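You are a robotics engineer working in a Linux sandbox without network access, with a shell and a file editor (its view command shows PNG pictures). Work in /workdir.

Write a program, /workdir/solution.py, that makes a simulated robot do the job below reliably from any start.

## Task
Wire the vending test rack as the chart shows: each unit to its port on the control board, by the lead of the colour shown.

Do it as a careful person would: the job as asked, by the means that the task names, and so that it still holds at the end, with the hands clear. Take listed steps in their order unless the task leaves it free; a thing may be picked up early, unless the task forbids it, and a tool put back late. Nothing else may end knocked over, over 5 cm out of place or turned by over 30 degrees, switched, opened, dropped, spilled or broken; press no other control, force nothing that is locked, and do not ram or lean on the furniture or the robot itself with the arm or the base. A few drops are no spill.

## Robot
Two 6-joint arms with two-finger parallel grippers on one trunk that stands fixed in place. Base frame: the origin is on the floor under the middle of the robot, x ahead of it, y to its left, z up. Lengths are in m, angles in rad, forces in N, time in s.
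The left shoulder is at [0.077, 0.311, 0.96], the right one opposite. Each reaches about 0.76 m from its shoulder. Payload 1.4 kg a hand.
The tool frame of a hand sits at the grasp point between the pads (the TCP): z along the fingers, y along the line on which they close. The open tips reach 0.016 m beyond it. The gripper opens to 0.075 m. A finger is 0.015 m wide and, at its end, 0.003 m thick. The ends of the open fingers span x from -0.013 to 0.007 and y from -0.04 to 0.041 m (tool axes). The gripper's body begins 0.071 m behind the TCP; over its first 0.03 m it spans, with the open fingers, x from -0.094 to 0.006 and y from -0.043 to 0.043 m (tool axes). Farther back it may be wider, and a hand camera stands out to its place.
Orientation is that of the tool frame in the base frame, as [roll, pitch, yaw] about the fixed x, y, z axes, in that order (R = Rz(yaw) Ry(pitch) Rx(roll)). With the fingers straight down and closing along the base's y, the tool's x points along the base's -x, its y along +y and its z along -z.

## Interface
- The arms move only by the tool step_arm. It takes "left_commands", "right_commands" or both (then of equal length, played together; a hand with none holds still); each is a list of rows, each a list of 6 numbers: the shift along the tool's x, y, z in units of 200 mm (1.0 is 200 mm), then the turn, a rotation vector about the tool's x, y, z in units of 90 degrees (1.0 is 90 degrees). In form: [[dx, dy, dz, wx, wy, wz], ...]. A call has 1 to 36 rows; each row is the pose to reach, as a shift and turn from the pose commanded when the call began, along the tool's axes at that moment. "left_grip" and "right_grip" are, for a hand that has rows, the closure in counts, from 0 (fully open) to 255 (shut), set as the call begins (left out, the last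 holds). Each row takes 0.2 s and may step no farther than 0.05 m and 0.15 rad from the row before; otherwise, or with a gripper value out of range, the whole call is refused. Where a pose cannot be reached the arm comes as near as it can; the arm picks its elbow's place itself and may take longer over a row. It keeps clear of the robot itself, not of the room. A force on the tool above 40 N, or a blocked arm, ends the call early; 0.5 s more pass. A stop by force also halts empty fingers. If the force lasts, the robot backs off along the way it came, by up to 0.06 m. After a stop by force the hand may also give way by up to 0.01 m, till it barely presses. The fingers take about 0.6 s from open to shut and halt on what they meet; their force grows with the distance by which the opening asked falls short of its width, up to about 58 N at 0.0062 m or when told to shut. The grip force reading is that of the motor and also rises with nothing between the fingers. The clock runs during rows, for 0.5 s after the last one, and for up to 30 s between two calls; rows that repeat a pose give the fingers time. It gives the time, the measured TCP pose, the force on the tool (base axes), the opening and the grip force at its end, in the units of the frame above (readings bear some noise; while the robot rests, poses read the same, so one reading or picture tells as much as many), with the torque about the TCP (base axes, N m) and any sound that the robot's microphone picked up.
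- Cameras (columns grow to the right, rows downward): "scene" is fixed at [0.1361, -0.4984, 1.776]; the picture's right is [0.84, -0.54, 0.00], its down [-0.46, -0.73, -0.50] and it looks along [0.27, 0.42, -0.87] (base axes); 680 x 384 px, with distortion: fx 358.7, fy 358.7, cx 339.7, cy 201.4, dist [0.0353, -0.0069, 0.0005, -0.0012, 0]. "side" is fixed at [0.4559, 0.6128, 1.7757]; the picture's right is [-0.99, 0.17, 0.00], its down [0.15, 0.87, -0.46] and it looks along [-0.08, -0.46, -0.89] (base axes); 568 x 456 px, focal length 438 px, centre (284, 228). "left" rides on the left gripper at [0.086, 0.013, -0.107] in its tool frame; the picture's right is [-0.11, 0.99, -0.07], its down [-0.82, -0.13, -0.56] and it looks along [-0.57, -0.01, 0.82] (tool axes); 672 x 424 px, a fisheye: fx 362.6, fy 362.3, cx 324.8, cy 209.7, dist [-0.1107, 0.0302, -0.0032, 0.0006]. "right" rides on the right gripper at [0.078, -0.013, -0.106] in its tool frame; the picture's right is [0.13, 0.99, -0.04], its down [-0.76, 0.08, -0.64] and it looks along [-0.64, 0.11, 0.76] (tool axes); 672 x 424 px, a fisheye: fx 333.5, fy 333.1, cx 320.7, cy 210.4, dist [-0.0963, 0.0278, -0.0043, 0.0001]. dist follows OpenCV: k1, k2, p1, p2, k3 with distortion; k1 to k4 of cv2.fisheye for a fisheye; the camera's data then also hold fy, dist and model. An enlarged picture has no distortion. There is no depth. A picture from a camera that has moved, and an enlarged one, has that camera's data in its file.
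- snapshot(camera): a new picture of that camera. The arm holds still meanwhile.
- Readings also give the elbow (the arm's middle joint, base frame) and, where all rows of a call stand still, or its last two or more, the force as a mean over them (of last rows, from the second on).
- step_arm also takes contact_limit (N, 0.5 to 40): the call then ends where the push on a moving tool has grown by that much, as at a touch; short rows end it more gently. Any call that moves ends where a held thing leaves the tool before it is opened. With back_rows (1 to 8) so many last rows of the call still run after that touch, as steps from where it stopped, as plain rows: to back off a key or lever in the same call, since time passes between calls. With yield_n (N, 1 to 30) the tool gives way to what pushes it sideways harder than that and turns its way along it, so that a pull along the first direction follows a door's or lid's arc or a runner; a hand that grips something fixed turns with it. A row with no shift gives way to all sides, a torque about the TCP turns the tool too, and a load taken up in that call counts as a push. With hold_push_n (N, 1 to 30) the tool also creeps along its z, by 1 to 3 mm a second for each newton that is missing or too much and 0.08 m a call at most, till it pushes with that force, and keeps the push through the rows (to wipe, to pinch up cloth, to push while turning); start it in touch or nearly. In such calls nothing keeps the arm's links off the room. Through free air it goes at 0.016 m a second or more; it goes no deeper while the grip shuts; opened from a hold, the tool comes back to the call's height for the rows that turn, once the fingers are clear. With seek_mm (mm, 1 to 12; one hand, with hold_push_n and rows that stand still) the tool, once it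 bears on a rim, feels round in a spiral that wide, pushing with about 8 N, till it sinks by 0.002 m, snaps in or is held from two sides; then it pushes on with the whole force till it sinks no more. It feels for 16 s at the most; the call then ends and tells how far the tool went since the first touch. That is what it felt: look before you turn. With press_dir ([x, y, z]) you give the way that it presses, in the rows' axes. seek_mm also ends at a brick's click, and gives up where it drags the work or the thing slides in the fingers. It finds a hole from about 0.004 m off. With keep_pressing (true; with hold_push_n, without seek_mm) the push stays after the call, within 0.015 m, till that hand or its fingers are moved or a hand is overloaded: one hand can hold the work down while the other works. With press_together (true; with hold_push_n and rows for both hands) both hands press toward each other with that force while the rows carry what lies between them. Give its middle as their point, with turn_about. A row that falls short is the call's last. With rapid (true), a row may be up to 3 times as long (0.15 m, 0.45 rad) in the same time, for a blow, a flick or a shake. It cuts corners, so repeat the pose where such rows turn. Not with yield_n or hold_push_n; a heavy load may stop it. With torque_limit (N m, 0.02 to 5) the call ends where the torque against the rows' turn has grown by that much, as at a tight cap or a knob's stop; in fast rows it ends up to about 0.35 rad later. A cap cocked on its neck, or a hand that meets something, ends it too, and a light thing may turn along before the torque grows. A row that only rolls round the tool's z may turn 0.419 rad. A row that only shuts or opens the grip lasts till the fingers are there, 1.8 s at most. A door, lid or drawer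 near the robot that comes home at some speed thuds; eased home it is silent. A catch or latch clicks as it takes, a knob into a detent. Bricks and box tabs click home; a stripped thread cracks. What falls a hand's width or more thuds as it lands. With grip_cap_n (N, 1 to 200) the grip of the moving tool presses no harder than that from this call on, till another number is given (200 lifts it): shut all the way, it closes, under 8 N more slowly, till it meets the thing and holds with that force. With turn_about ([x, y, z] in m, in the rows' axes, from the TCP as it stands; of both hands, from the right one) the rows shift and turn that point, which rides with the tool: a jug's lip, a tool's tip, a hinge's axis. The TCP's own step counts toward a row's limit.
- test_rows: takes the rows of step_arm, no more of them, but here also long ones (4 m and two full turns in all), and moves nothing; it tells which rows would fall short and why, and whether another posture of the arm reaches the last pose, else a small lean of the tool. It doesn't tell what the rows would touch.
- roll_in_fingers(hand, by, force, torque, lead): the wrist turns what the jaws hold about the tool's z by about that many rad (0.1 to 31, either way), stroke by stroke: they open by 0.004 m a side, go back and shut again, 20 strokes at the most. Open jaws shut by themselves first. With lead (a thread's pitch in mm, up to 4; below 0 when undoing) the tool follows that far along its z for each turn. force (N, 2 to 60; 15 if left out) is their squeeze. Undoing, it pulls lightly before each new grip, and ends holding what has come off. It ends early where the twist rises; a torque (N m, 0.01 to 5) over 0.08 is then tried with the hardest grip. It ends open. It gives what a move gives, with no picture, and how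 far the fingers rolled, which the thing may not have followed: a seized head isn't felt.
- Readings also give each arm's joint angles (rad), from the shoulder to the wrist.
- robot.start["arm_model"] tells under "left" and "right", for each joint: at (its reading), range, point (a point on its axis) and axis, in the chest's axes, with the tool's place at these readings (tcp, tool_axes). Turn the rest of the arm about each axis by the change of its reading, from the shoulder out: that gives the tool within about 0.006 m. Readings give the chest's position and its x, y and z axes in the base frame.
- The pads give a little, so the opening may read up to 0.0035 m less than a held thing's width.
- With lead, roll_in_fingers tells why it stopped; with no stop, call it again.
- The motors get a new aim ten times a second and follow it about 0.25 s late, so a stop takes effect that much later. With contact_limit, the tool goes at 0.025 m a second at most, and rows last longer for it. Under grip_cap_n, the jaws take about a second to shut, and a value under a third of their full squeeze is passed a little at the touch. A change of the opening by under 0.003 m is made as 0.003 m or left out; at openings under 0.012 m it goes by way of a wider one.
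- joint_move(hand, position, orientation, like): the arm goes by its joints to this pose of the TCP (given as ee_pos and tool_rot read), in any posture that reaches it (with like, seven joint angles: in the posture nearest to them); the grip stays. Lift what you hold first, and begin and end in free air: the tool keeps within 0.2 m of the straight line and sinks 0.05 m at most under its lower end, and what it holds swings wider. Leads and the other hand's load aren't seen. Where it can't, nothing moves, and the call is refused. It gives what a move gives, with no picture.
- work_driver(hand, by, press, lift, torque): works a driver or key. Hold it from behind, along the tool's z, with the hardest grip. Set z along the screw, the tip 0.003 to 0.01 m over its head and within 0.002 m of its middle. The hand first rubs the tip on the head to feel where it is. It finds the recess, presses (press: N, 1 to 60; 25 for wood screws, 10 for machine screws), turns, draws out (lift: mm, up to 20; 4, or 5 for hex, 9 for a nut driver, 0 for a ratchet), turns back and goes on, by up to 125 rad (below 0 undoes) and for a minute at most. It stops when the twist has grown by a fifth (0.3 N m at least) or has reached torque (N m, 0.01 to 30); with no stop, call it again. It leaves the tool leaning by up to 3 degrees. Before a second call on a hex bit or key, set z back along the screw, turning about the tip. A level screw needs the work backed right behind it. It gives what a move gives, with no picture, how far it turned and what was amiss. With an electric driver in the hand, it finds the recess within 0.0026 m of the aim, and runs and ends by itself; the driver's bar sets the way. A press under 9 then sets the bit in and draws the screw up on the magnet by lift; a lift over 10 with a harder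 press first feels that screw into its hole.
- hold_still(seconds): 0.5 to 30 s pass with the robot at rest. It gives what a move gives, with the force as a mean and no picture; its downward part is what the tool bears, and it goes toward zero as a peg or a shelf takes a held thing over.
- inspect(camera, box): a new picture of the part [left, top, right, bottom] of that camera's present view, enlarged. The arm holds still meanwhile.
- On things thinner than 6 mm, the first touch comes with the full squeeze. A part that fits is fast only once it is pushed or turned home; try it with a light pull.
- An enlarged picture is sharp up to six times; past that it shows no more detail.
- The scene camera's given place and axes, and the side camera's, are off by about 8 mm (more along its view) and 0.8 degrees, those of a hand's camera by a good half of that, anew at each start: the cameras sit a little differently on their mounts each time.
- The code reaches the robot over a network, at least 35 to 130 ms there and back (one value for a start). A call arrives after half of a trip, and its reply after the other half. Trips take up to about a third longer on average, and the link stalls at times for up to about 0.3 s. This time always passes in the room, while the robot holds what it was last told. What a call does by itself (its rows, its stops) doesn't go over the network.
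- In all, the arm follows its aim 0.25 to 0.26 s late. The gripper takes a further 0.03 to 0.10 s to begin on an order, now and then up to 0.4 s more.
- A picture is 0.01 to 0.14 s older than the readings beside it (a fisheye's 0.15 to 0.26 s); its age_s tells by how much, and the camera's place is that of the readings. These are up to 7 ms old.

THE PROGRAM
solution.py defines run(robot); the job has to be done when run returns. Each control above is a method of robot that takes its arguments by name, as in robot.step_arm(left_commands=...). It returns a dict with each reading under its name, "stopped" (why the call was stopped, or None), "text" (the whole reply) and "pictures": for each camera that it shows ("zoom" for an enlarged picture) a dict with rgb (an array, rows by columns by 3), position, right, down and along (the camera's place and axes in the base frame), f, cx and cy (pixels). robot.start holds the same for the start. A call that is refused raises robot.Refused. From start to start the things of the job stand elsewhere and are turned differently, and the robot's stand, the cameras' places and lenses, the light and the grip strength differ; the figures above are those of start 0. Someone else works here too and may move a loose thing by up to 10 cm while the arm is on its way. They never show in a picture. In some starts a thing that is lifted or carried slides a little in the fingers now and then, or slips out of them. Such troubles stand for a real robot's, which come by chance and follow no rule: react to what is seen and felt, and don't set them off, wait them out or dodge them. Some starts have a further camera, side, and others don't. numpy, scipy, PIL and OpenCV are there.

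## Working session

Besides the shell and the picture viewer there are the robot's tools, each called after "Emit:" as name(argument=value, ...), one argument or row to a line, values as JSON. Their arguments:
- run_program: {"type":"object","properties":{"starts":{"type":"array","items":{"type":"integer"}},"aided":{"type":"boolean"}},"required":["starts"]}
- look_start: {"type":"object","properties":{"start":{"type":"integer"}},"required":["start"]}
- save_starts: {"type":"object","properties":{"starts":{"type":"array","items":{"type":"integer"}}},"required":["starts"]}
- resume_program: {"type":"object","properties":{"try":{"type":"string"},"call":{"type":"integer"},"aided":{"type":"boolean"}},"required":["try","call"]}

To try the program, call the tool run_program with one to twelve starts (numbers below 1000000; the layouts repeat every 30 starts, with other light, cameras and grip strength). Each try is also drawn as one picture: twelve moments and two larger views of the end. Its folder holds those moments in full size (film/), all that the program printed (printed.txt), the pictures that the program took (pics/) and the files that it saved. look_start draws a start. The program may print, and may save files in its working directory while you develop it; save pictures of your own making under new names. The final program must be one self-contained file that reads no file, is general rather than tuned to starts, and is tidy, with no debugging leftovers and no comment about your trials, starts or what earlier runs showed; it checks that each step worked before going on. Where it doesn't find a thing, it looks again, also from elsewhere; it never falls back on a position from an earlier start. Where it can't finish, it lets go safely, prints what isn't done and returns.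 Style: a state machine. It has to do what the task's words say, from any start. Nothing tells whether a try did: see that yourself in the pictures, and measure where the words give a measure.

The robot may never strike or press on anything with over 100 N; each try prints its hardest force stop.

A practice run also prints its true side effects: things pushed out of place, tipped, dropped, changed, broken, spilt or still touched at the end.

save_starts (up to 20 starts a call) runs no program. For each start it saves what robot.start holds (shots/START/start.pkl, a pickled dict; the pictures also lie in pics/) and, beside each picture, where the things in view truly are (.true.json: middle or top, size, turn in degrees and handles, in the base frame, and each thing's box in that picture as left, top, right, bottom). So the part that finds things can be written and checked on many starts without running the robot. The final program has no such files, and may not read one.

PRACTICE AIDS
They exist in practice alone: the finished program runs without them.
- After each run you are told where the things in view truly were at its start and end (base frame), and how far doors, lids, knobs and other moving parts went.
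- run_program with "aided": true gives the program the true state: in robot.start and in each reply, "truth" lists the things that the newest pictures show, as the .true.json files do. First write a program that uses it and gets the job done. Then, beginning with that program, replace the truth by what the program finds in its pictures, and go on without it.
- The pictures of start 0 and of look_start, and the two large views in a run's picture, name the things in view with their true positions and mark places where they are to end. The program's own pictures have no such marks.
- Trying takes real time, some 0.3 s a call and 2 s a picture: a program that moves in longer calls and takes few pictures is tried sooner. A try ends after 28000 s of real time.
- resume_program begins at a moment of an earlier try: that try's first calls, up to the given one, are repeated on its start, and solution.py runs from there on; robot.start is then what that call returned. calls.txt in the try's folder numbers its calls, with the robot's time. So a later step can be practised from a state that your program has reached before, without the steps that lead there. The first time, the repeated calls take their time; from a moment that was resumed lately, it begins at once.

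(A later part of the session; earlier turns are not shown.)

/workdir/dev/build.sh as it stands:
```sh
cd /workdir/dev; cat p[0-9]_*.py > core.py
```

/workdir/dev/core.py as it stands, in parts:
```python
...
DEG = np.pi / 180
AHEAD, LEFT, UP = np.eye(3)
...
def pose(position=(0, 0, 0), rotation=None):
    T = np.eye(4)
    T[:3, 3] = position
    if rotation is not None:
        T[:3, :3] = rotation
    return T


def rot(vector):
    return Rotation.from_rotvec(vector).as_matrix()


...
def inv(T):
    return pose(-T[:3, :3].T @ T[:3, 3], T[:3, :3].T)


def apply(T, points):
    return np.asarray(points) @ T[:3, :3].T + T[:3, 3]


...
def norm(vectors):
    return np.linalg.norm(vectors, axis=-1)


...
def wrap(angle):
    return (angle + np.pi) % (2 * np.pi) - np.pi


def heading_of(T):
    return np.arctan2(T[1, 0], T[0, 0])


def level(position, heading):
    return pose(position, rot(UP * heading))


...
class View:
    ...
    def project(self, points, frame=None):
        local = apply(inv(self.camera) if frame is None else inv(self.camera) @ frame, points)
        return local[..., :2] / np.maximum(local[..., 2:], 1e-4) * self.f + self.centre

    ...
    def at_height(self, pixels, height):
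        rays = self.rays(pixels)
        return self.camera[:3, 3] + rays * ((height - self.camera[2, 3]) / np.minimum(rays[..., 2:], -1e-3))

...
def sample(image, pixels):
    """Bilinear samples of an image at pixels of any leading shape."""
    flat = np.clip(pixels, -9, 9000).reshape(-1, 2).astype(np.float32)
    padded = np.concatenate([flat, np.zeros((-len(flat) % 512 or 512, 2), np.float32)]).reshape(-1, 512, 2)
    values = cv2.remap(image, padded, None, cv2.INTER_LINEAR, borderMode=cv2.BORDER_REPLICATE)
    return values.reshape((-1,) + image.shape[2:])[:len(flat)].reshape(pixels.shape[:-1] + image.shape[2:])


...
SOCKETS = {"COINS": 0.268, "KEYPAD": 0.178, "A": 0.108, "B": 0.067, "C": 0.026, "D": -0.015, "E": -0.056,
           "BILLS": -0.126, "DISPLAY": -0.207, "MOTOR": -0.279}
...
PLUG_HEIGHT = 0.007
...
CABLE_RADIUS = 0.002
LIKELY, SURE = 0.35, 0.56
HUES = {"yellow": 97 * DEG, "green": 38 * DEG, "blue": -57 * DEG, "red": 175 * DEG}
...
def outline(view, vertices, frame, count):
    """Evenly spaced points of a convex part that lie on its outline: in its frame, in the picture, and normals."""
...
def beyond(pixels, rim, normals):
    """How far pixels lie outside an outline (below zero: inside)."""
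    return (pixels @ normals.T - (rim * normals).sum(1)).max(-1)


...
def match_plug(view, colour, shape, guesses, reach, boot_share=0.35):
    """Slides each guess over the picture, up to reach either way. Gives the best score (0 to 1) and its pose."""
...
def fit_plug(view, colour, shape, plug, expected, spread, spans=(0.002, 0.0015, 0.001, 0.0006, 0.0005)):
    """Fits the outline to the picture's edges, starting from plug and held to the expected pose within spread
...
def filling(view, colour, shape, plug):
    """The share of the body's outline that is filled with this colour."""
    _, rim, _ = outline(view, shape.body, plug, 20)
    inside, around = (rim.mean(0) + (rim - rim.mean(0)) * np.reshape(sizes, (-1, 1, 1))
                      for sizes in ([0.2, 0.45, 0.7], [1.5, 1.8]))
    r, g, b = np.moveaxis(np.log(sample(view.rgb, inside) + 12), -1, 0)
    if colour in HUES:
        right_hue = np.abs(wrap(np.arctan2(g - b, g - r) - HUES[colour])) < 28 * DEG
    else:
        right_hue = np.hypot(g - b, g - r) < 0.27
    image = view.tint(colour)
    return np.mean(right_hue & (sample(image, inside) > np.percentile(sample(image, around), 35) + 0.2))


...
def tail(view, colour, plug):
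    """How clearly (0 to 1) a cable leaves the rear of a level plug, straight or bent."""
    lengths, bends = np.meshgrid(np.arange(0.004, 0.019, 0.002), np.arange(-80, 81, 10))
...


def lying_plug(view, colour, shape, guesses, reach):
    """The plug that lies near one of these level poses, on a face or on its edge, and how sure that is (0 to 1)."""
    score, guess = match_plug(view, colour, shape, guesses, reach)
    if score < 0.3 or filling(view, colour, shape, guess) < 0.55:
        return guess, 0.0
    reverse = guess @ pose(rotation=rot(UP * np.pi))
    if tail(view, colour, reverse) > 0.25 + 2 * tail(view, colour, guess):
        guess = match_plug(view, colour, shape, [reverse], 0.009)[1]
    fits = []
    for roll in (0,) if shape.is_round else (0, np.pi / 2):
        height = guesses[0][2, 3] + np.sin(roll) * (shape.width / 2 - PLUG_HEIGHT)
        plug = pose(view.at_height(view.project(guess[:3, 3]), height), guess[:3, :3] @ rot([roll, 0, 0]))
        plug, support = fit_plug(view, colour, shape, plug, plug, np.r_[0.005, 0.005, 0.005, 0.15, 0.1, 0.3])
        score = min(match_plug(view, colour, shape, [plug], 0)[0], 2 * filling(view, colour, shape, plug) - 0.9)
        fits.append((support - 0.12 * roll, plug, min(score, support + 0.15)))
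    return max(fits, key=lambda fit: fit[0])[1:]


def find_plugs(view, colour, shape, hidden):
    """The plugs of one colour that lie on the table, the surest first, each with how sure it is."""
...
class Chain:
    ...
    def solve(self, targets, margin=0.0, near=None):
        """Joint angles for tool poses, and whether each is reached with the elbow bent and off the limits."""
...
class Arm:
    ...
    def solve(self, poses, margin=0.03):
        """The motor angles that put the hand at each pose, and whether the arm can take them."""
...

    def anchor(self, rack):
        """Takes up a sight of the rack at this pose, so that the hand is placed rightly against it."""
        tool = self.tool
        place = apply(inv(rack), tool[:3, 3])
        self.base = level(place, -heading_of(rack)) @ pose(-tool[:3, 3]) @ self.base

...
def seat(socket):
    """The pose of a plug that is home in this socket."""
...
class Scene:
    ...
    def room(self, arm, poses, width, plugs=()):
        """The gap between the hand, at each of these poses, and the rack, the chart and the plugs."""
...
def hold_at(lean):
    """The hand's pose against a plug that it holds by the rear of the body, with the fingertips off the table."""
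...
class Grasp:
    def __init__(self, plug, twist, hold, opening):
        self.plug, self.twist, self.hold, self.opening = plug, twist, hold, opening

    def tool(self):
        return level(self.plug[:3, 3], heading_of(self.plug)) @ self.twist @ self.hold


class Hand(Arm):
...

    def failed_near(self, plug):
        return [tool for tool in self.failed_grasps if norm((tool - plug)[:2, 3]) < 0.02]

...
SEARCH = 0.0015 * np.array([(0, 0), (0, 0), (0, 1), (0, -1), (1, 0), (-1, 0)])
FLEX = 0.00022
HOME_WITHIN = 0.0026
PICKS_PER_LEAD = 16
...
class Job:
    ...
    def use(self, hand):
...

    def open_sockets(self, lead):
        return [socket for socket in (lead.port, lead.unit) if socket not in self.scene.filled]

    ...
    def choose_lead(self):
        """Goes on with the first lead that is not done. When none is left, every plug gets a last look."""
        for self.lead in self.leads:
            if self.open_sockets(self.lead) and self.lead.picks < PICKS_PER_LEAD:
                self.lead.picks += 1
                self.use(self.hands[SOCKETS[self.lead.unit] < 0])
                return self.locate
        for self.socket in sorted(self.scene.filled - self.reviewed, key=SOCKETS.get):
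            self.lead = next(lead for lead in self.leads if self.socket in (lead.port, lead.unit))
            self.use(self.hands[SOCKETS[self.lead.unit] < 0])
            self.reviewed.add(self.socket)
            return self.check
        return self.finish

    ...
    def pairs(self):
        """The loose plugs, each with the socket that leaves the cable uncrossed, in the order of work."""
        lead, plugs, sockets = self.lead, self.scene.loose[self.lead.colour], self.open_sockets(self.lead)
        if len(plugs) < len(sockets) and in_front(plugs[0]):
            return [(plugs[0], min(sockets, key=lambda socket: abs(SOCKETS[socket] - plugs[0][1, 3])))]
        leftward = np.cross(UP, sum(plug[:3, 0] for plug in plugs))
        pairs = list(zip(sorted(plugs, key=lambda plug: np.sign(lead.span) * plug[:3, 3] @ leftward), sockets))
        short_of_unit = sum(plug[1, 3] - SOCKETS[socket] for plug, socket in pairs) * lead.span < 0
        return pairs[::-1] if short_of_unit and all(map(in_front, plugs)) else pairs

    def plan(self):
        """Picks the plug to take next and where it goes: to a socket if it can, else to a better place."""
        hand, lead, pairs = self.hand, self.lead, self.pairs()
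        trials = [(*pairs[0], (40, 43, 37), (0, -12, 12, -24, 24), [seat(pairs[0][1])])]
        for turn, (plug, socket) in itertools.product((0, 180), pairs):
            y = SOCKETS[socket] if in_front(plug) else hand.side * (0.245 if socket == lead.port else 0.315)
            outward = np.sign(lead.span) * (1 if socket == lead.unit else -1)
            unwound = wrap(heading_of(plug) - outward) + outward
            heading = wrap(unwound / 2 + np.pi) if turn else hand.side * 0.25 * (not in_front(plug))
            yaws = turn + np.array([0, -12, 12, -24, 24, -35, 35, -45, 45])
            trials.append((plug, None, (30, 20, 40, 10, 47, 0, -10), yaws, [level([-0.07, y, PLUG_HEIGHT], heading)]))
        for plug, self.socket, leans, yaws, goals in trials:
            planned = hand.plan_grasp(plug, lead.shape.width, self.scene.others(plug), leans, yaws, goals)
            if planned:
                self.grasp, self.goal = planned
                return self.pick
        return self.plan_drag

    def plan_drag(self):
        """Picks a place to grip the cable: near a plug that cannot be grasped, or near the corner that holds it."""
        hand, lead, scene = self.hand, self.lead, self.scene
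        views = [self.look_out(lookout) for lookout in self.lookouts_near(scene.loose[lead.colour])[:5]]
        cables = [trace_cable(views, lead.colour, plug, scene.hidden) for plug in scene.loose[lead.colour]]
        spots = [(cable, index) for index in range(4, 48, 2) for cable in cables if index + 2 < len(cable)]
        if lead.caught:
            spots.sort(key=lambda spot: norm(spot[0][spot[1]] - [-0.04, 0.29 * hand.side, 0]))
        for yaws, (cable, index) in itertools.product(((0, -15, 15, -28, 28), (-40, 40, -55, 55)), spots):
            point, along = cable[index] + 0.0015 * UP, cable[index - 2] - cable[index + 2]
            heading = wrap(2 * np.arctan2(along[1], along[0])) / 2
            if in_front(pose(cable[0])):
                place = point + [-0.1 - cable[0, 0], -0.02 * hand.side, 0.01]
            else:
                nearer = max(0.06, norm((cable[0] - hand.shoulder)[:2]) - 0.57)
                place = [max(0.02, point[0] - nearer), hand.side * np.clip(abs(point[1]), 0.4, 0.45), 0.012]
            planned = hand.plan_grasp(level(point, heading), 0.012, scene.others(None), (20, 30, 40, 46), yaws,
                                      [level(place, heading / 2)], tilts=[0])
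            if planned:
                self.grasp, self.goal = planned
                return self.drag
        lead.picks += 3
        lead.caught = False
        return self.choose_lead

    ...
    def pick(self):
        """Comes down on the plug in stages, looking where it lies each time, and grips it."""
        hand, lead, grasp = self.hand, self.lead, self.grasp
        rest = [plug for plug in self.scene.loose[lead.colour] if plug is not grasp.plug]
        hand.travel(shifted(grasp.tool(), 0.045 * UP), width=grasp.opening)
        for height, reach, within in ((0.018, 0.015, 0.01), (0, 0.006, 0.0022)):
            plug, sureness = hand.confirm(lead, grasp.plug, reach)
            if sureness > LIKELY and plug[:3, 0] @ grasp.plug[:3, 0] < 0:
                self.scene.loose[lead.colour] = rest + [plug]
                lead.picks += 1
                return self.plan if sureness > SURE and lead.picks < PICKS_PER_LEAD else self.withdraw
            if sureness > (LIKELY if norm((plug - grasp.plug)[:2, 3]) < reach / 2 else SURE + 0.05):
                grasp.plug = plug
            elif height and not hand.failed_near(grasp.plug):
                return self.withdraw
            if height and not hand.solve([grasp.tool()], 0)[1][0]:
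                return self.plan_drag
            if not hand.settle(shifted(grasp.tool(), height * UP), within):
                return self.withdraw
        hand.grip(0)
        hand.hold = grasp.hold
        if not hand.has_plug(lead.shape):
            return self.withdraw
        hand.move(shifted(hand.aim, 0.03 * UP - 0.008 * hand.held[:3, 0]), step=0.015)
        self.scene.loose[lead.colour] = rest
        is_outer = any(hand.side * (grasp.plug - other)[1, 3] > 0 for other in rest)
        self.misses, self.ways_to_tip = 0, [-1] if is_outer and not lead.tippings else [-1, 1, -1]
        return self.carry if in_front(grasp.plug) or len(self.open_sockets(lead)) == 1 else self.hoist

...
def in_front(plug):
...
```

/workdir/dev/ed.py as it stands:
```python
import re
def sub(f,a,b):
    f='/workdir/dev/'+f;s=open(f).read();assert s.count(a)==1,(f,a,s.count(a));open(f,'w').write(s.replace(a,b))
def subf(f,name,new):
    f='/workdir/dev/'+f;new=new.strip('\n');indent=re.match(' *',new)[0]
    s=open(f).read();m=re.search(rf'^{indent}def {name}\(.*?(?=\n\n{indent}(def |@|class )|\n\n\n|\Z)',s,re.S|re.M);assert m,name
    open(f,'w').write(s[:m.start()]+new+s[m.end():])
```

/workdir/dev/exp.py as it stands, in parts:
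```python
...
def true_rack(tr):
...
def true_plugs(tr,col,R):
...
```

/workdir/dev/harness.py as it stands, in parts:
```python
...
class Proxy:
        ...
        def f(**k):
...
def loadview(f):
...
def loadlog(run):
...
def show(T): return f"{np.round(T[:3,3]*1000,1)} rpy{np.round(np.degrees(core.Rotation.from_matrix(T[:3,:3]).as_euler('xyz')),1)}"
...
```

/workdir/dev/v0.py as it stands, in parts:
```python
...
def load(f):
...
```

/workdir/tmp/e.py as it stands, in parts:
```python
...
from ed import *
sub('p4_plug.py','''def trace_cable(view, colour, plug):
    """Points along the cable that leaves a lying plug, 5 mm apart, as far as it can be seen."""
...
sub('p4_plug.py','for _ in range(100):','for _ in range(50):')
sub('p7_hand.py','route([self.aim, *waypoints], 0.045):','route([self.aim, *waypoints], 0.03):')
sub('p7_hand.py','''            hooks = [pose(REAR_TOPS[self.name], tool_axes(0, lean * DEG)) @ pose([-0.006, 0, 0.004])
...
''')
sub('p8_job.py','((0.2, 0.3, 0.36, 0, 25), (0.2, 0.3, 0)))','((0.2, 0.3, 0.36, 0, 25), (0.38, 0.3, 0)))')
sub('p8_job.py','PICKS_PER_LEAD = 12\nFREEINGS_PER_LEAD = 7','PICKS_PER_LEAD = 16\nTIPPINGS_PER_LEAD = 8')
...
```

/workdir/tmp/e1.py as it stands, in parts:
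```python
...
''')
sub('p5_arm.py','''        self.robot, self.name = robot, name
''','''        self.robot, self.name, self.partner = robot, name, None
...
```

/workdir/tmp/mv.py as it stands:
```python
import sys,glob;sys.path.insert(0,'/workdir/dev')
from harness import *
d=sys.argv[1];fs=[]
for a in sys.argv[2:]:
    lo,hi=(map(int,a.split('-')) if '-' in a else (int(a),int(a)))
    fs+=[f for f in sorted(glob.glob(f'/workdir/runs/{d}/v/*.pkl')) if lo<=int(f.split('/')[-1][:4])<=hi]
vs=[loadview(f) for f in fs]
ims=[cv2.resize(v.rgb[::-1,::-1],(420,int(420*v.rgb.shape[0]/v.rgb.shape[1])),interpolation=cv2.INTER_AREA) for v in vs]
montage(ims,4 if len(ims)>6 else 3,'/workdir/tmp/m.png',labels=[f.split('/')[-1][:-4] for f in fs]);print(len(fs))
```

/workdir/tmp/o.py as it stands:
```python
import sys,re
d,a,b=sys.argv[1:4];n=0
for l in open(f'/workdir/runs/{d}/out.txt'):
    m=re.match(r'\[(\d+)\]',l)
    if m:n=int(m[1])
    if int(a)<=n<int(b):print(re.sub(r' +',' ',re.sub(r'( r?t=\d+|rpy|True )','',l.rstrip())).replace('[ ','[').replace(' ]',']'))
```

View /workdir/tmp/m.png

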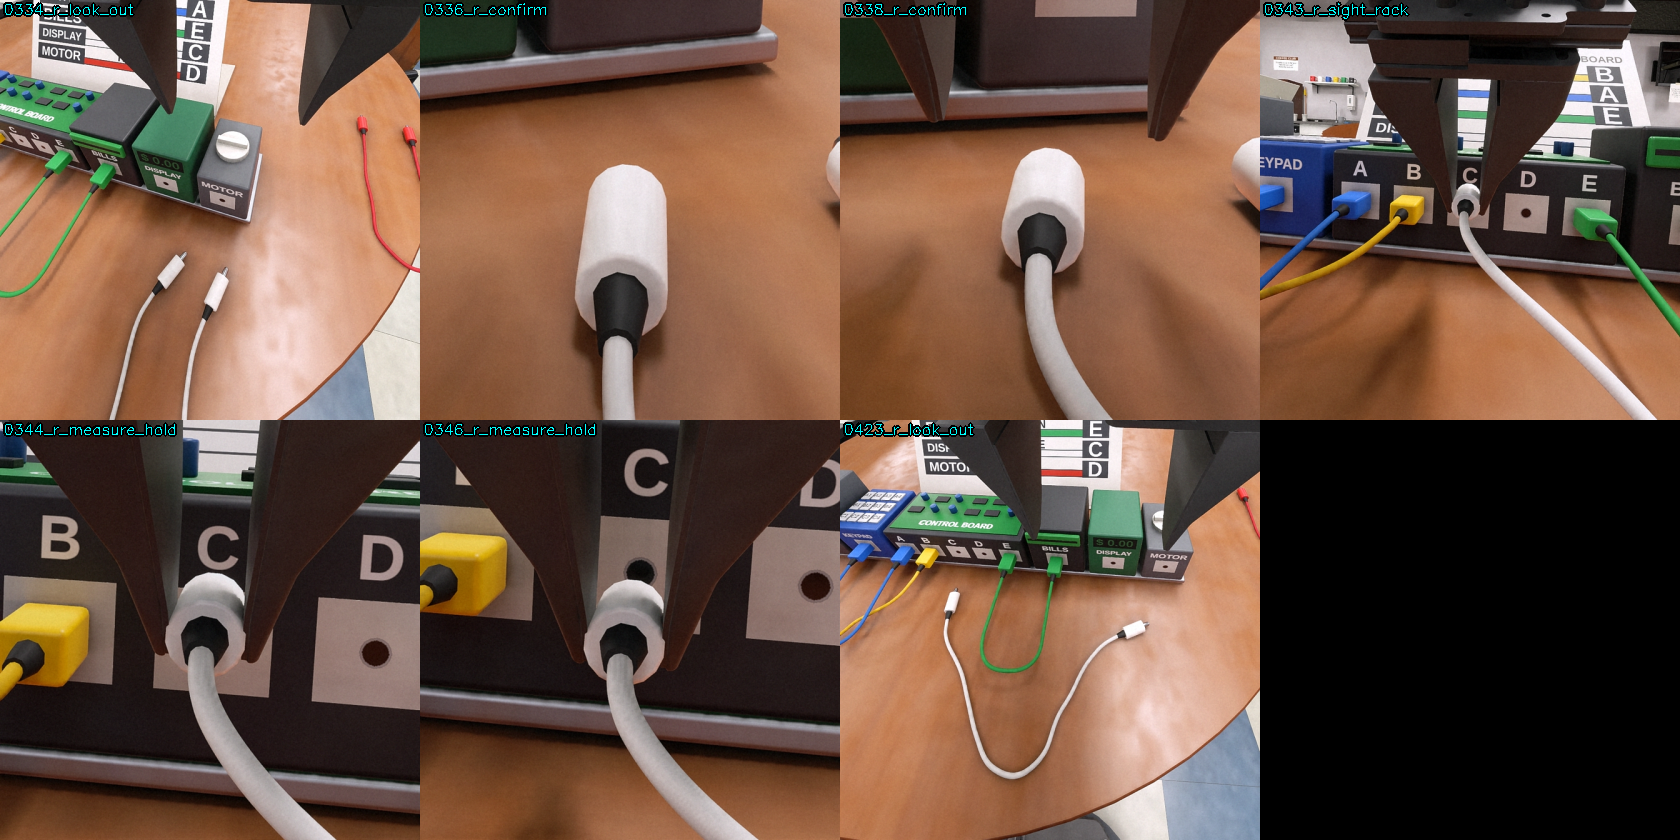

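```bash
cd /workdir && python - <<'E'
import sys;sys.path.insert(0,'dev')
from ed import *
sub('p8_job.py','FLEX = 0.00022\n','EASY_REACH = 0.59\nFLEX = 0.00022\n')
sub('p8_job.py','''    def open_sockets(self, lead):''','''    def own_hand(self):
        return self.hands[SOCKETS[self.lead.unit] < 0]

    def inserter(self, socket):
        """The hand on the lead's side, unless it would have to stretch to this socket and the other is nearer."""
        own, place = self.own_hand(), seat(socket)[:3, 3]
        return own if own.stretch(place) < max(EASY_REACH, own.partner.stretch(place)) else own.partner

    def open_sockets(self, lead):''')
sub('p8_job.py','''                self.use(self.hands[SOCKETS[self.lead.unit] < 0])
                return self.locate''','''                self.use(self.picker())
                return self.locate''')
sub('p8_job.py','''            self.use(self.hands[SOCKETS[self.lead.unit] < 0])
            self.reviewed''','''            self.use(self.inserter(self.socket))
            self.reviewed''')
sub('p8_job.py','''    def open_sockets(self, lead):''','''    def picker(self):
        """The hand that is to insert the lead's next plug if that lies ready for it, else the lead's own."""
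        for plug, socket in self.pairs()[:1]:
            if in_front(plug) and self.inserter(socket).stretch(plug[:3, 3]) < EASY_REACH:
                return self.inserter(socket)
        return self.own_hand()

    def open_sockets(self, lead):''')
sub('p8_job.py','''        if len(plugs) < len(sockets) and in_front(plugs[0]):
            return [(plugs[0], min(sockets, key=lambda socket: abs(SOCKETS[socket] - plugs[0][1, 3])))]
''','''        if len(plugs) < len(sockets) and all(map(in_front, plugs)):
            return [(plug, min(sockets, key=lambda socket: abs(SOCKETS[socket] - plug[1, 3]))) for plug in plugs]
''')
sub('p8_job.py','''        trials = [(*pairs[0], (40, 43, 37), (0, -12, 12, -24, 24), [seat(pairs[0][1])])]
''','''        trials = [(plug, socket, (40, 43, 37), (0, -12, 12, -24, 24), [seat(socket)])
                  for plug, socket in pairs[:1] if self.inserter(socket) is hand]
''')
sub('p8_job.py','''            trials.append((plug, None, (30, 20, 40, 10, 47, 0, -10), yaws, [level([-0.07, y, PLUG_HEIGHT], heading)]))
''','''            goals = [level([-0.07, y + short, PLUG_HEIGHT], heading) for short in (0, 0.07 * hand.side)]
            trials.append((plug, None, (30, 20, 40, 10, 47, 0, -10), yaws, goals))
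''')
sub('p8_job.py','norm((cable[0] - hand.shoulder)[:2]) - 0.57','hand.stretch(cable[0]) - 0.57')
sub('p5_arm.py','''    def anchor(self, rack):''','''    def stretch(self, place):
        return norm((place - self.shoulder)[:2])

    def anchor(self, rack):''')
E
sh dev/build.sh; awk 'length>120' dev/core.py; python tmp/o.py 040_start86 329 366 | cut -c1-190;  python tmp/mv.py 040_start86 332-346
```

```text
[329] CHECK yellow B ([-76.3 289.8 9.] [0. -15. 46.], [-12.5 65.8 45.] [0. 0. 0.])
 sight_rack True
 in_socket [-14.6 67.3 45.] [0.3 1. 0.2]
[332] CHOOSE_LEAD yellow B ([-76.3 289.8 9.] [0. -15. 46.], [-12.5 65.8 45.] [0. 0. 0.])
[332] LOCATE yellow B
[334] PLAN yellow B ([-76.3 289.8 9.] [0. -15. 46.], [-12.5 65.8 45.] [0. 0. 0.])
 plan_grasp (twist [0. 0. 0.] hold [-10.3 0. 11.] [180. 40. 180.] open 0.040 plug [-76.4 288.9 3.1] [5.5 7.3 47.4], [-13. 268. 45.] [0. 0. 0.])
[334] PICK yellow COINS
 confirm ([-76.4 291.7 10.8] [5.8 13.2 46.1], 0.53)
 settle [-0.6 -0.5 0.2]
 confirm ([-74.4 293.6 8.1] [-3.5 1.7 30.8], 0.43)
 settle [1.4 0.6 -1.3]
[341] CARRY yellow COINS
 sight_rack tip [-28.2 -0.1 10.7] [-53.2 267.8 56.1] [0.3 0.7 0.3]
 measure_hold w 0.0173 [-9. -0.4 6.5] [-179.5 40.8 179.9]
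[345] ALIGN yellow COINS
 measure_hold w 0.0173 [-5.9 -1. 3.6] [-179.9 54.2 -179.1]
[346] RECOVER yellow COINS
[347] LAY_DOWN yellow None
[350] CHOOSE_LEAD yellow None ([-74. 264.9 10.] [-0. -17. 36.], [-12.5 65.8 45.] [0. 0. 0.])
[350] LOCATE yellow None
[352] PLAN yellow None ([-74. 264.9 10.] [-0. -17. 36.], [-12.5 65.8 45.] [0. 0. 0.])
 plan_grasp (twist [0. 0. 0.] hold [-10.3 0. 11.] [180. 40. 180.] open 0.040 plug [-71.8 265.9 4.] [5.3 7.2 38.9], [-13. 268. 45.] [0. 0. 0.])
[352] PICK yellow COINS
 confirm ([-74.4 264.9 11.7] [0.7 16.3 36.1], 0.47)
 settle [1. 0.2 0.5]
 confirm ([-70. 265.8 7.2] [-2.7 -1.5 25.9], 0.51)
 settle [-0.1 0.2 -0.5]
[359] CARRY yellow COINS
 sight_rack tip [-30.9 0.3 10.6] [-55.9 268.3 56.] [0.1 0.9 0.2]
 measure_hold w 0.0171 [-12.1 -1. 6.1] [178.4 55. 179.4]
[363] ALIGN yellow COINS
 measure_hold w 0.0171 [-12.2 -0.9 6.1] [179.4 55.5 -179.7]
[364] RECOVER yellow COINS
[365] LAY_DOWN yellow None
7
```

View /workdir/tmp/m.png

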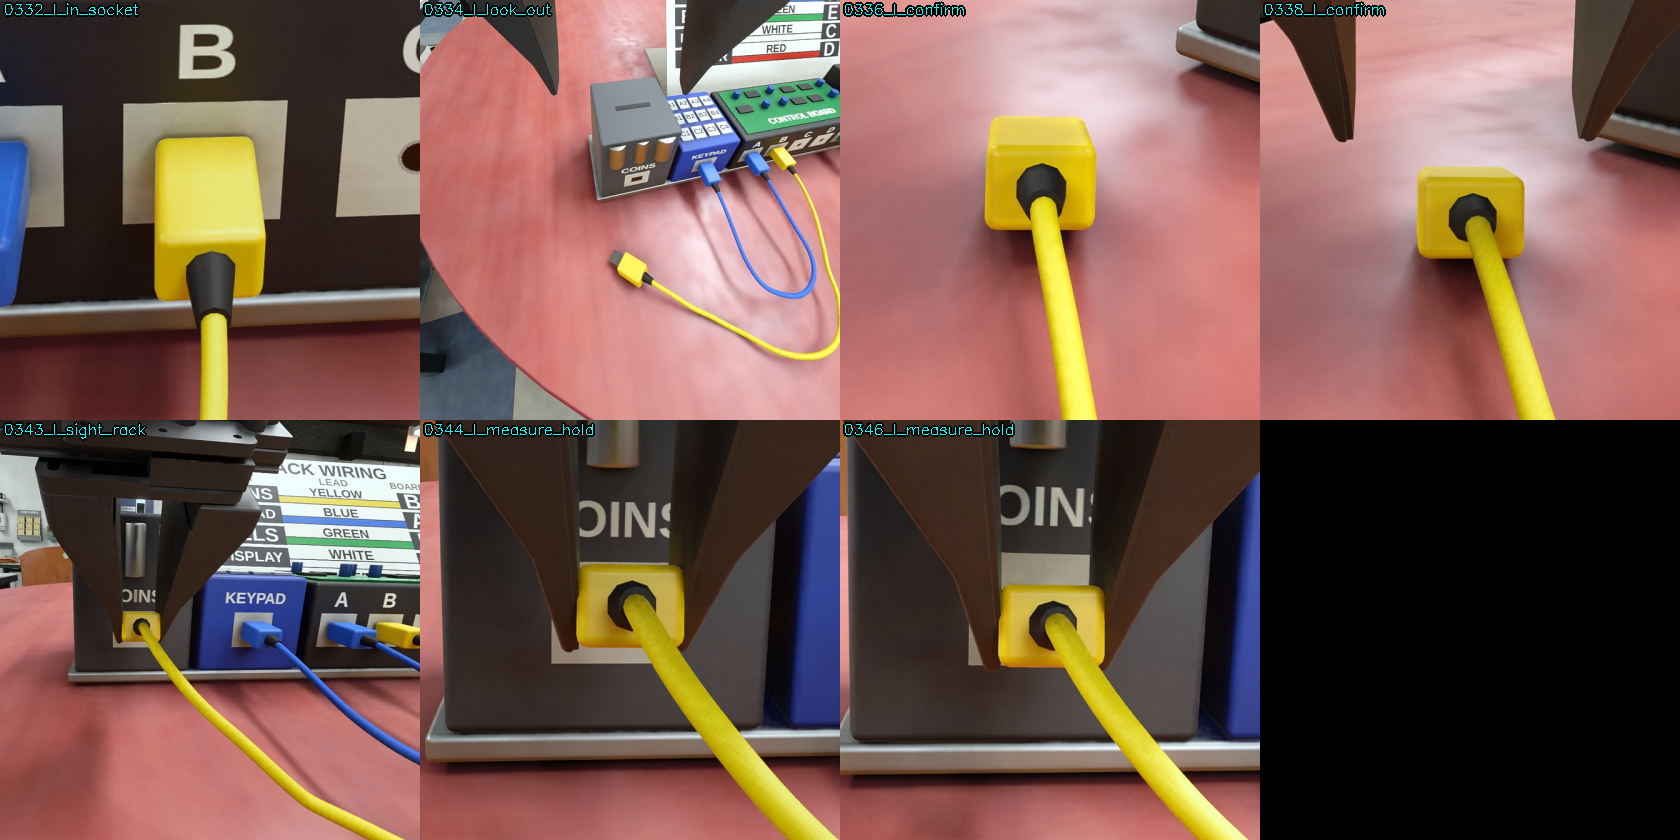

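```bash
cd /workdir && cp dev/core.py dev/old_core.py && python - <<'E'
import sys;sys.path.insert(0,'dev')
from ed import *
subf('p4_plug.py','lying_plug','''
def lying_plug(view, colour, shape, guesses, reach):
    """The plug that lies near one of these level poses (flat, nose down or on edge), and how sure that is (0 to 1)."""
    score, guess = match_plug(view, colour, shape, guesses, reach)
    if score < 0.3 or filling(view, colour, shape, guess) < 0.55:
        return guess, 0.0
    reverse = guess @ pose(rotation=rot(UP * np.pi))
    if tail(view, colour, reverse) > 0.25 + 2 * tail(view, colour, guess):
        guess = match_plug(view, colour, shape, [reverse], 0.009)[1]
    fits = []
    for tilt, rise, rarity in ATTITUDES[:3 - shape.is_round]:
        starts = [guess @ pose(rotation=rot(UP * turn * DEG) @ rot(tilt)) for turn in range(-16, 17, 8)]
        plug = match_plug(view, colour, shape, starts, 0.0045)[1]
        plug[:3, 3] = view.at_height(view.project(plug[:3, 3]), PLUG_HEIGHT + rise)
        plug, support = fit_plug(view, colour, shape, plug, plug, np.r_[0.005, 0.005, 0.005, 0.15, 0.1, 0.3])
        score = min(match_plug(view, colour, shape, [plug], 0)[0], 2 * filling(view, colour, shape, plug) - 0.9)
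        fits.append((support - rarity, plug, min(score, support + 0.15)))
    return max(fits, key=lambda fit: fit[0])[1:]
''')
sub('p4_plug.py','LIKELY, SURE =','ATTITUDES = ((0 * UP, 0, 0), (16 * DEG * LEFT, 0.003, 0.06), (90 * DEG * AHEAD, 0.002, 0.12))\nLIKELY, SURE =')
E
sh dev/build.sh; cat > tmp/pk.py <<'E'
import sys,glob;sys.path.insert(0,'/workdir/dev')
from harness import *
from core import *
import old_core
from exp import true_rack,true_plugs
from multiprocessing import Pool
def one(d):
    out=[];L=loadlog(d);rack=None;byn={}
    for n,name,k,o,_ in L:
        for u in o.get('truth') or []:
            if 'rack' in u['name']:rack=u
        byn[n]=rack
    V=sorted(glob.glob(d+'/v/*.pkl'))
    for s in sorted(glob.glob(d+'/st/*.pkl')):
        job,name=pickle.load(open(s,'rb'));n=int(s[-8:-4])
        if name!='plan':continue
        vs=[f for f in V if int(f.split('/')[-1][:4])>n][:2]
        if not all('confirm' in f for f in vs):continue
        vs=[loadview(f) for f in vs];c=job.lead.colour;sh=job.lead.shape
        P0=min(job.scene.loose[c],key=lambda p:norm((p-vs[0].d['tool'])[:2,3]))
        if not vs[0].d['truth'] or not byn[n]:continue
        Ts=true_plugs(vs[0].d['truth'],c,true_rack([byn[n]]))
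        if not Ts:continue
        T=min(Ts,key=lambda p:norm((p-P0)[:2,3]));r=[]
        for m in(old_core,core):
            P=P0
            for v,reach in zip(vs,(.015,.006)):
                Q,su=m.lying_plug(v,c,sh,[level([*P[:2,3],.007],heading_of(P)+t*DEG) for t in(0,-15,15)],reach)
                if su>LIKELY:P=Q
                r.append([su,-np.arcsin(Q[2,0])/DEG,wrap(2*(heading_of(Q)-heading_of(T)))/2/DEG,*(apply(inv(T),Q[:3,3])*1e3)])
        out.append((s[14:-4],c,abs(np.arcsin(T[2,0]))/DEG,T[2,3],np.array(r)))
    return out
if __name__=='__main__':
    R=sum(Pool(2).map(one,sorted(sum([glob.glob(f'/workdir/runs/{a}*') for a in sys.argv[1:]],[]))),[]);pickle.dump(R,open('/workdir/tmp/pk.pkl','wb'))
    A=np.array([r[4] for r in R if r[2]<3]);print(len(R),len(A));print(np.median(A,0));print(np.percentile(abs(A),90,axis=0))
    for s,c,p,z,r in R:
        if p>5 or abs(r[2:,1]).max()>7 or (abs(r[2:,2])>6).any() or (r[:2,0]-r[2:,0]).max()>.15:print(s,c,'%.0f z%.0f'%(p,z*1e3),' | '.join('%.2f %.0f %.0f'%tuple(x[:3]) for x in r))
E
time python tmp/pk.py 039 040
```

```text
287 265
[[ 0.8333 -0.3178  0.0405 -2.1308  0.7539  0.5345]
 [ 0.6    -0.4966  0.057  -1.9712  0.8494  0.7053]
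 [ 0.8333 -0.3178  0.0604 -2.15    0.7272  0.5558]
 [ 0.6    -0.4739  0.0524 -1.964   0.8432  0.7079]]
[[0.9022 1.8548 0.9494 5.7921 5.2302 3.7605]
 [0.8333 1.5014 0.999  5.6767 5.5412 3.9937]
 [0.9    1.8286 0.9367 5.675  5.2223 3.7842]
 [0.8333 1.4499 0.9945 5.6926 5.5412 3.9678]]
039_start30/st/0385 white 10 z9 0.40 9 7 | 0.00 -0 7 | 0.40 9 7 | 0.20 9 7
039_start31/st/0359 white 5 z8 0.63 3 2 | 0.27 4 2 | 0.63 4 2 | 0.27 4 2
039_start31/st/0469 red 7 z9 0.43 6 2 | 0.33 6 1 | 0.43 6 2 | 0.37 6 1
039_start33/st/0488 white 9 z9 0.57 8 0 | 0.00 8 0 | 0.57 8 0 | 0.03 8 0
039_start37/st/0379 red 0 z7 0.00 -0 0 | 0.00 -0 -15 | 0.00 -0 0 | 0.00 -0 -15
039_start39/st/0296 yellow 14 z9 0.73 13 -0 | 0.73 13 -0 | 0.73 13 -0 | 0.73 13 -0
039_start41/st/0248 yellow 22 z14 0.81 -18 89 | 0.56 -3 -89 | 0.62 1 90 | 0.57 -4 -90
040_start62/st/0430 red 5 z8 0.77 -1 2 | 0.76 -0 2 | 0.77 -1 2 | 0.76 -0 2
040_start62/st/0442 red 6 z8 0.78 -9 -3 | 0.64 -5 -1 | 0.79 -1 2 | 0.62 -2 2
040_start62/st/0493 red 6 z8 0.87 -8 -0 | 0.83 -8 -0 | 0.87 -8 -0 | 0.83 -8 -0
040_start62/st/0532 red 9 z9 0.60 7 -5 | 0.40 8 -5 | 0.60 7 -5 | 0.40 8 -5
040_start66/st/0231 yellow 7 z8 0.63 7 1 | 0.53 6 1 | 0.63 7 1 | 0.53 6 1
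040_start68/st/0367 yellow 8 z9 0.96 -6 1 | 0.30 -1 -7 | 0.96 -6 1 | 0.47 -11 1
040_start68/st/0557 white 5 z8 0.50 4 4 | 0.27 5 3 | 0.50 4 4 | 0.27 5 3
040_start86/st/0334 yellow 15 z9 0.53 13 0 | 0.43 2 -15 | 0.57 15 -0 | 0.47 15 0
040_start86/st/0352 yellow 17 z10 0.47 16 0 | 0.51 -1 -10 | 0.47 16 0 | 0.50 16 0
040_start86/st/0370 yellow 16 z10 0.37 14 -1 | 0.53 -1 -12 | 0.30 16 -1 | 0.60 16 -0
real	0m43.373s
user	1m18.804s
sys	0m2.355s
```

```bash
cd /workdir && python - <<'E'
import sys;sys.path.insert(0,'dev')
from ed import *
sub('p4_plug.py','''    return np.mean(right_hue & (sample(image, inside) > np.percentile(sample(image, around), 35) + 0.2))''',
'''    filled = right_hue & (sample(image, inside) > np.percentile(sample(image, around), 35) + 0.2)
    beside_boot = beyond(inside, *outline(view, shape.boot, plug, 12)[1:]) > 0
    return np.average(filled, weights=beside_boot + 0.2)''')
sub('p7_hand.py','''        self.plug, self.twist, self.hold, self.opening = plug, twist, hold, opening

    def tool(self):
        return level(self.plug[:3, 3], heading_of(self.plug)) @ self.twist @ self.hold
''','''        self.plug, self.twist, self.hold, self.opening, self.pitch = plug, twist, hold, opening, 0.0

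    def tool(self):
        plug = level(self.plug[:3, 3], heading_of(self.plug)) @ pose(rotation=rot(LEFT * self.pitch))
        return plug @ self.twist @ self.hold
''')
sub('p7_hand.py','''    def failed_near(self, plug):''','''    def refit(self, grasp, plug):
        """Fits a grasp to where its plug is now seen, following the plug's pitch as far as there is room."""
        grasp.plug = plug
        for grasp.pitch in np.linspace(-np.arcsin(plug[2, 0]), 0, 5):
            if self.scene.room(self, [grasp.tool()], grasp.opening)[0] > 0.003 and self.solve([grasp.tool()])[1][0]:
                break

    def failed_near(self, plug):''')
sub('p8_job.py','''                grasp.plug = plug
            elif height''','''                hand.refit(grasp, plug)
            elif height''')
E
sh dev/build.sh; awk 'length>120' dev/core.py; python tmp/pk.py 039 040 | cut -c1-120; python tmp/o.py 040_start89 188 200 | uniq | cut -c1-190;  python tmp/mv.py 040_start89 190-200
```

```text
287 265
[[ 0.8333 -0.3178  0.0405 -2.1308  0.7539  0.5345]
 [ 0.6    -0.4966  0.057  -1.9712  0.8494  0.7053]
 [ 0.915  -0.3485  0.0604 -2.15    0.7199  0.5558]
 [ 0.9082 -0.4969  0.057  -1.964   0.8432  0.7079]]
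[[0.9022 1.8548 0.9494 5.7921 5.2302 3.7605]
 [0.8333 1.5014 0.999  5.6767 5.5412 3.9937]
 [0.9368 1.8286 0.9491 5.8101 5.2223 3.7842]
 [0.9431 1.4499 0.9945 6.1382 5.5412 3.91  ]]
039_start30/st/0385 white 10 z9 0.40 9 7 | 0.00 -0 7 | 0.83 9 7 | 0.77 9 7
039_start31/st/0359 white 5 z8 0.63 3 2 | 0.27 4 2 | 0.89 4 2 | 0.87 4 2
039_start31/st/0469 red 7 z9 0.43 6 2 | 0.33 6 1 | 0.87 6 2 | 0.84 6 1
039_start33/st/0488 white 9 z9 0.57 8 0 | 0.00 8 0 | 0.89 8 0 | 0.65 8 0
039_start39/st/0296 yellow 14 z9 0.73 13 -0 | 0.73 13 -0 | 0.93 13 -0 | 0.94 13 -0
039_start41/st/0248 yellow 22 z14 0.81 -18 89 | 0.56 -3 -89 | 0.62 1 90 | 0.57 -4 -90
040_start62/st/0430 red 5 z8 0.77 -1 2 | 0.76 -0 2 | 0.77 -1 2 | 0.76 -0 2
040_start62/st/0442 red 6 z8 0.78 -9 -3 | 0.64 -5 -1 | 0.79 -1 2 | 0.62 -2 2
040_start62/st/0493 red 6 z8 0.87 -8 -0 | 0.83 -8 -0 | 0.90 -8 -0 | 0.88 -8 -0
040_start62/st/0532 red 9 z9 0.60 7 -5 | 0.40 8 -5 | 0.92 7 -5 | 0.90 8 -5
040_start66/st/0231 yellow 7 z8 0.63 7 1 | 0.53 6 1 | 0.93 7 1 | 0.92 6 1
040_start68/st/0367 yellow 8 z9 0.96 -6 1 | 0.30 -1 -7 | 0.96 -6 1 | 0.47 -11 1
040_start68/st/0557 white 5 z8 0.50 4 4 | 0.27 5 3 | 0.89 4 4 | 0.86 5 3
040_start86/st/0334 yellow 15 z9 0.53 13 0 | 0.43 2 -15 | 0.91 15 -0 | 0.92 15 0
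040_start86/st/0352 yellow 17 z10 0.47 16 0 | 0.51 -1 -10 | 0.91 16 0 | 0.93 16 0
040_start86/st/0370 yellow 16 z10 0.37 14 -1 | 0.53 -1 -12 | 0.88 16 -1 | 0.93 16 -0
[188] LOCATE yellow BILLS
[190] PLAN yellow BILLS ([192.4 310.6 7.] [0. 0. 34.], [230.4 251.9 7.] [0. 0. 34.])
 plan_grasp None
[190] PLAN_DRAG yellow None
 plan_grasp None
6
```

View /workdir/tmp/m.png

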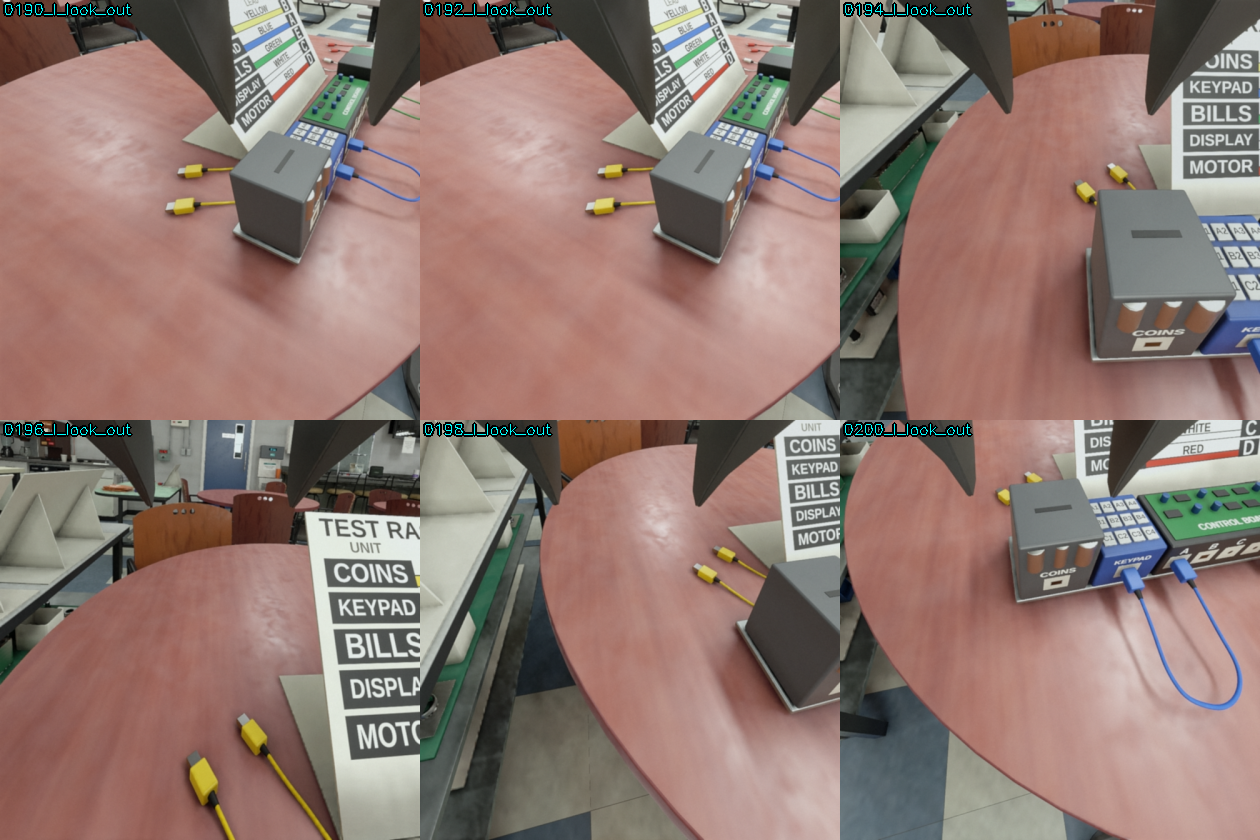

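```bash
cd /workdir && cat > tmp/mg.py <<'E'
import sys;sys.path.insert(0,'/workdir/dev')
from harness import *
from core import *
job,name=pickle.load(open('/workdir/runs/040_start89/st/0190.pkl','rb'));h=job.hand;print(name,h.shoulder,show(job.scene.chart))
for plug in job.scene.loose['yellow']:
  print(show(plug),h.stretch(plug[:3,3]))
  for back in(0,-.01,-.03):
    C=np.array(list(itertools.product(range(10,56,4),range(-90,91,10),(-25,-13,0,13,25))))
    tools=np.array([Grasp(plug@pose([back,0,0]),pose(rotation=rot(UP*y*DEG)@rot(AHEAD*t*DEG)),hold_at(l*DEG),.03).tool() for l,y,t in C])
    room=job.scene.room(h,tools,.031)
    for m in(.045,0):
        ok=h.solve(tools,m)[1]
        print('  ',back,m,[(C[k].tolist(),round(room[k]*1e3)) for lim in(20,35,50,90) for k in [np.argmax(np.where(ok&(abs(C[:,1])<=lim),room,-1))]])
E
python tmp/mg.py; cat tmp/dist.py; python - <<'E'
import json,glob
f=sorted(glob.glob('/workdir/shots/89/pics/*.true.json'));print(f);print({t['name'] for g in f for t in json.load(open(g))})
E
```

```text
plan [-0.4508  0.4002  0.2312] [149.4 -20.    0.7] rpy[-0.  30.3  2.5]
[225.7 249.    4.7] rpy[ 1.1  2.7 30.5] 0.693258534501483
   0 0.045 [([50, 0, -25], -27), ([50, 0, -25], -27), ([50, 0, -25], -27), ([54, -90, 25], -14)]
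   0 0 [([50, 0, -25], -27), ([50, 0, -25], -27), ([50, 0, -25], -27), ([50, -90, 25], -7)]
   -0.01 0.045 [([50, -20, -13], -26), ([50, -20, -13], -26), ([50, -20, -13], -26), ([46, -90, 25], -8)]
   -0.01 0 [([50, 10, -25], -24), ([50, 10, -25], -24), ([50, 10, -25], -24), ([50, -70, 13], -5)]
   -0.03 0.045 [([46, -20, -13], -23), ([46, -20, -13], -23), ([46, -20, -13], -23), ([50, -80, 13], -10)]
   -0.03 0 [([46, -20, -13], -23), ([46, -20, -13], -23), ([46, -20, -13], -23), ([46, -80, 13], -6)]
[188.  307.    4.4] rpy[ 2.   1.6 32.2] 0.6456269977305512
   0 0.045 [([30, 20, -25], -28), ([38, -30, -25], -7), ([42, -40, -25], 9), ([42, -40, -25], 9)]
   0 0 [([42, 10, -13], -25), ([38, -30, -25], -7), ([42, -40, -25], 9), ([42, -40, -25], 9)]
   -0.01 0.045 [([50, 0, 0], -28), ([38, -30, -25], -12), ([42, -40, -25], 9), ([42, -40, -25], 9)]
   -0.01 0 [([50, 0, 0], -28), ([34, -30, -25], -8), ([38, -40, -25], 12), ([38, -40, -25], 12)]
   -0.03 0.045 [([34, 10, -13], -33), ([34, -30, -25], -18), ([42, -50, -25], 4), ([42, -50, -25], 4)]
   -0.03 0 [([34, 10, -13], -33), ([30, -30, -25], -14), ([42, -50, -25], 4), ([42, -50, -25], 4)]
import json,glob,numpy as np,collections
D=collections.defaultdict(list)
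for d in glob.glob('shots/*'):
    s=int(d.split('/')[1]);T=[]
    for f in glob.glob(d+'/pics/*.true.json'):
        j=json.load(open(f));T+=j if isinstance(j,list) else j.get('things',j)
    c=lambda t:np.array(t.get('centre') or t.get('middle'))
    R=[t for t in T if 'rack' in t['name']];w=[c(t) for t in T if t['name']=='white lead'][0]
    ds=[]
    for col,sy in(('yellow',.311),('white',-.311),('red',-.311)):
        v=[np.hypot(c(t)[0]-.077,c(t)[1]-sy) for t in T if t['name']==col+' plug'];ds.append('%d-%d'%(min(v)*100,max(v)*100) if v else '?')
    D[s%30].append((s,w,(('%.2f %.2f %d'%(c(R[0])[0]-.05,c(R[0])[1],R[0].get('yaw',0)+90)) if R else '-')+' '+' '.join(ds)))
for k in sorted(D):
    G=[]
    for s,w,t in sorted(D[k],key=lambda a:a[0]):
        for g in G:
            if np.hypot(*(g[0]-w)[:2])<.005:g[1].append(s);g[2]=t if g[2][0]=='-' else g[2];break
        else:G.append([w,[s],t])
    print(' | '.join(f"{','.join(map(str,g[1]))}: {g[2]}" for g in G))
['/workdir/shots/89/pics/000_left.true.json', '/workdir/shots/89/pics/000_right.true.json', '/workdir/shots/89/pics/000_scene.true.json', '/workdir/shots/89/pics/000_side.true.json']Traceback (most recent call last):
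  File "<stdin>", line 2, in <module>
TypeError: string indices must be integers, not 'str'
```

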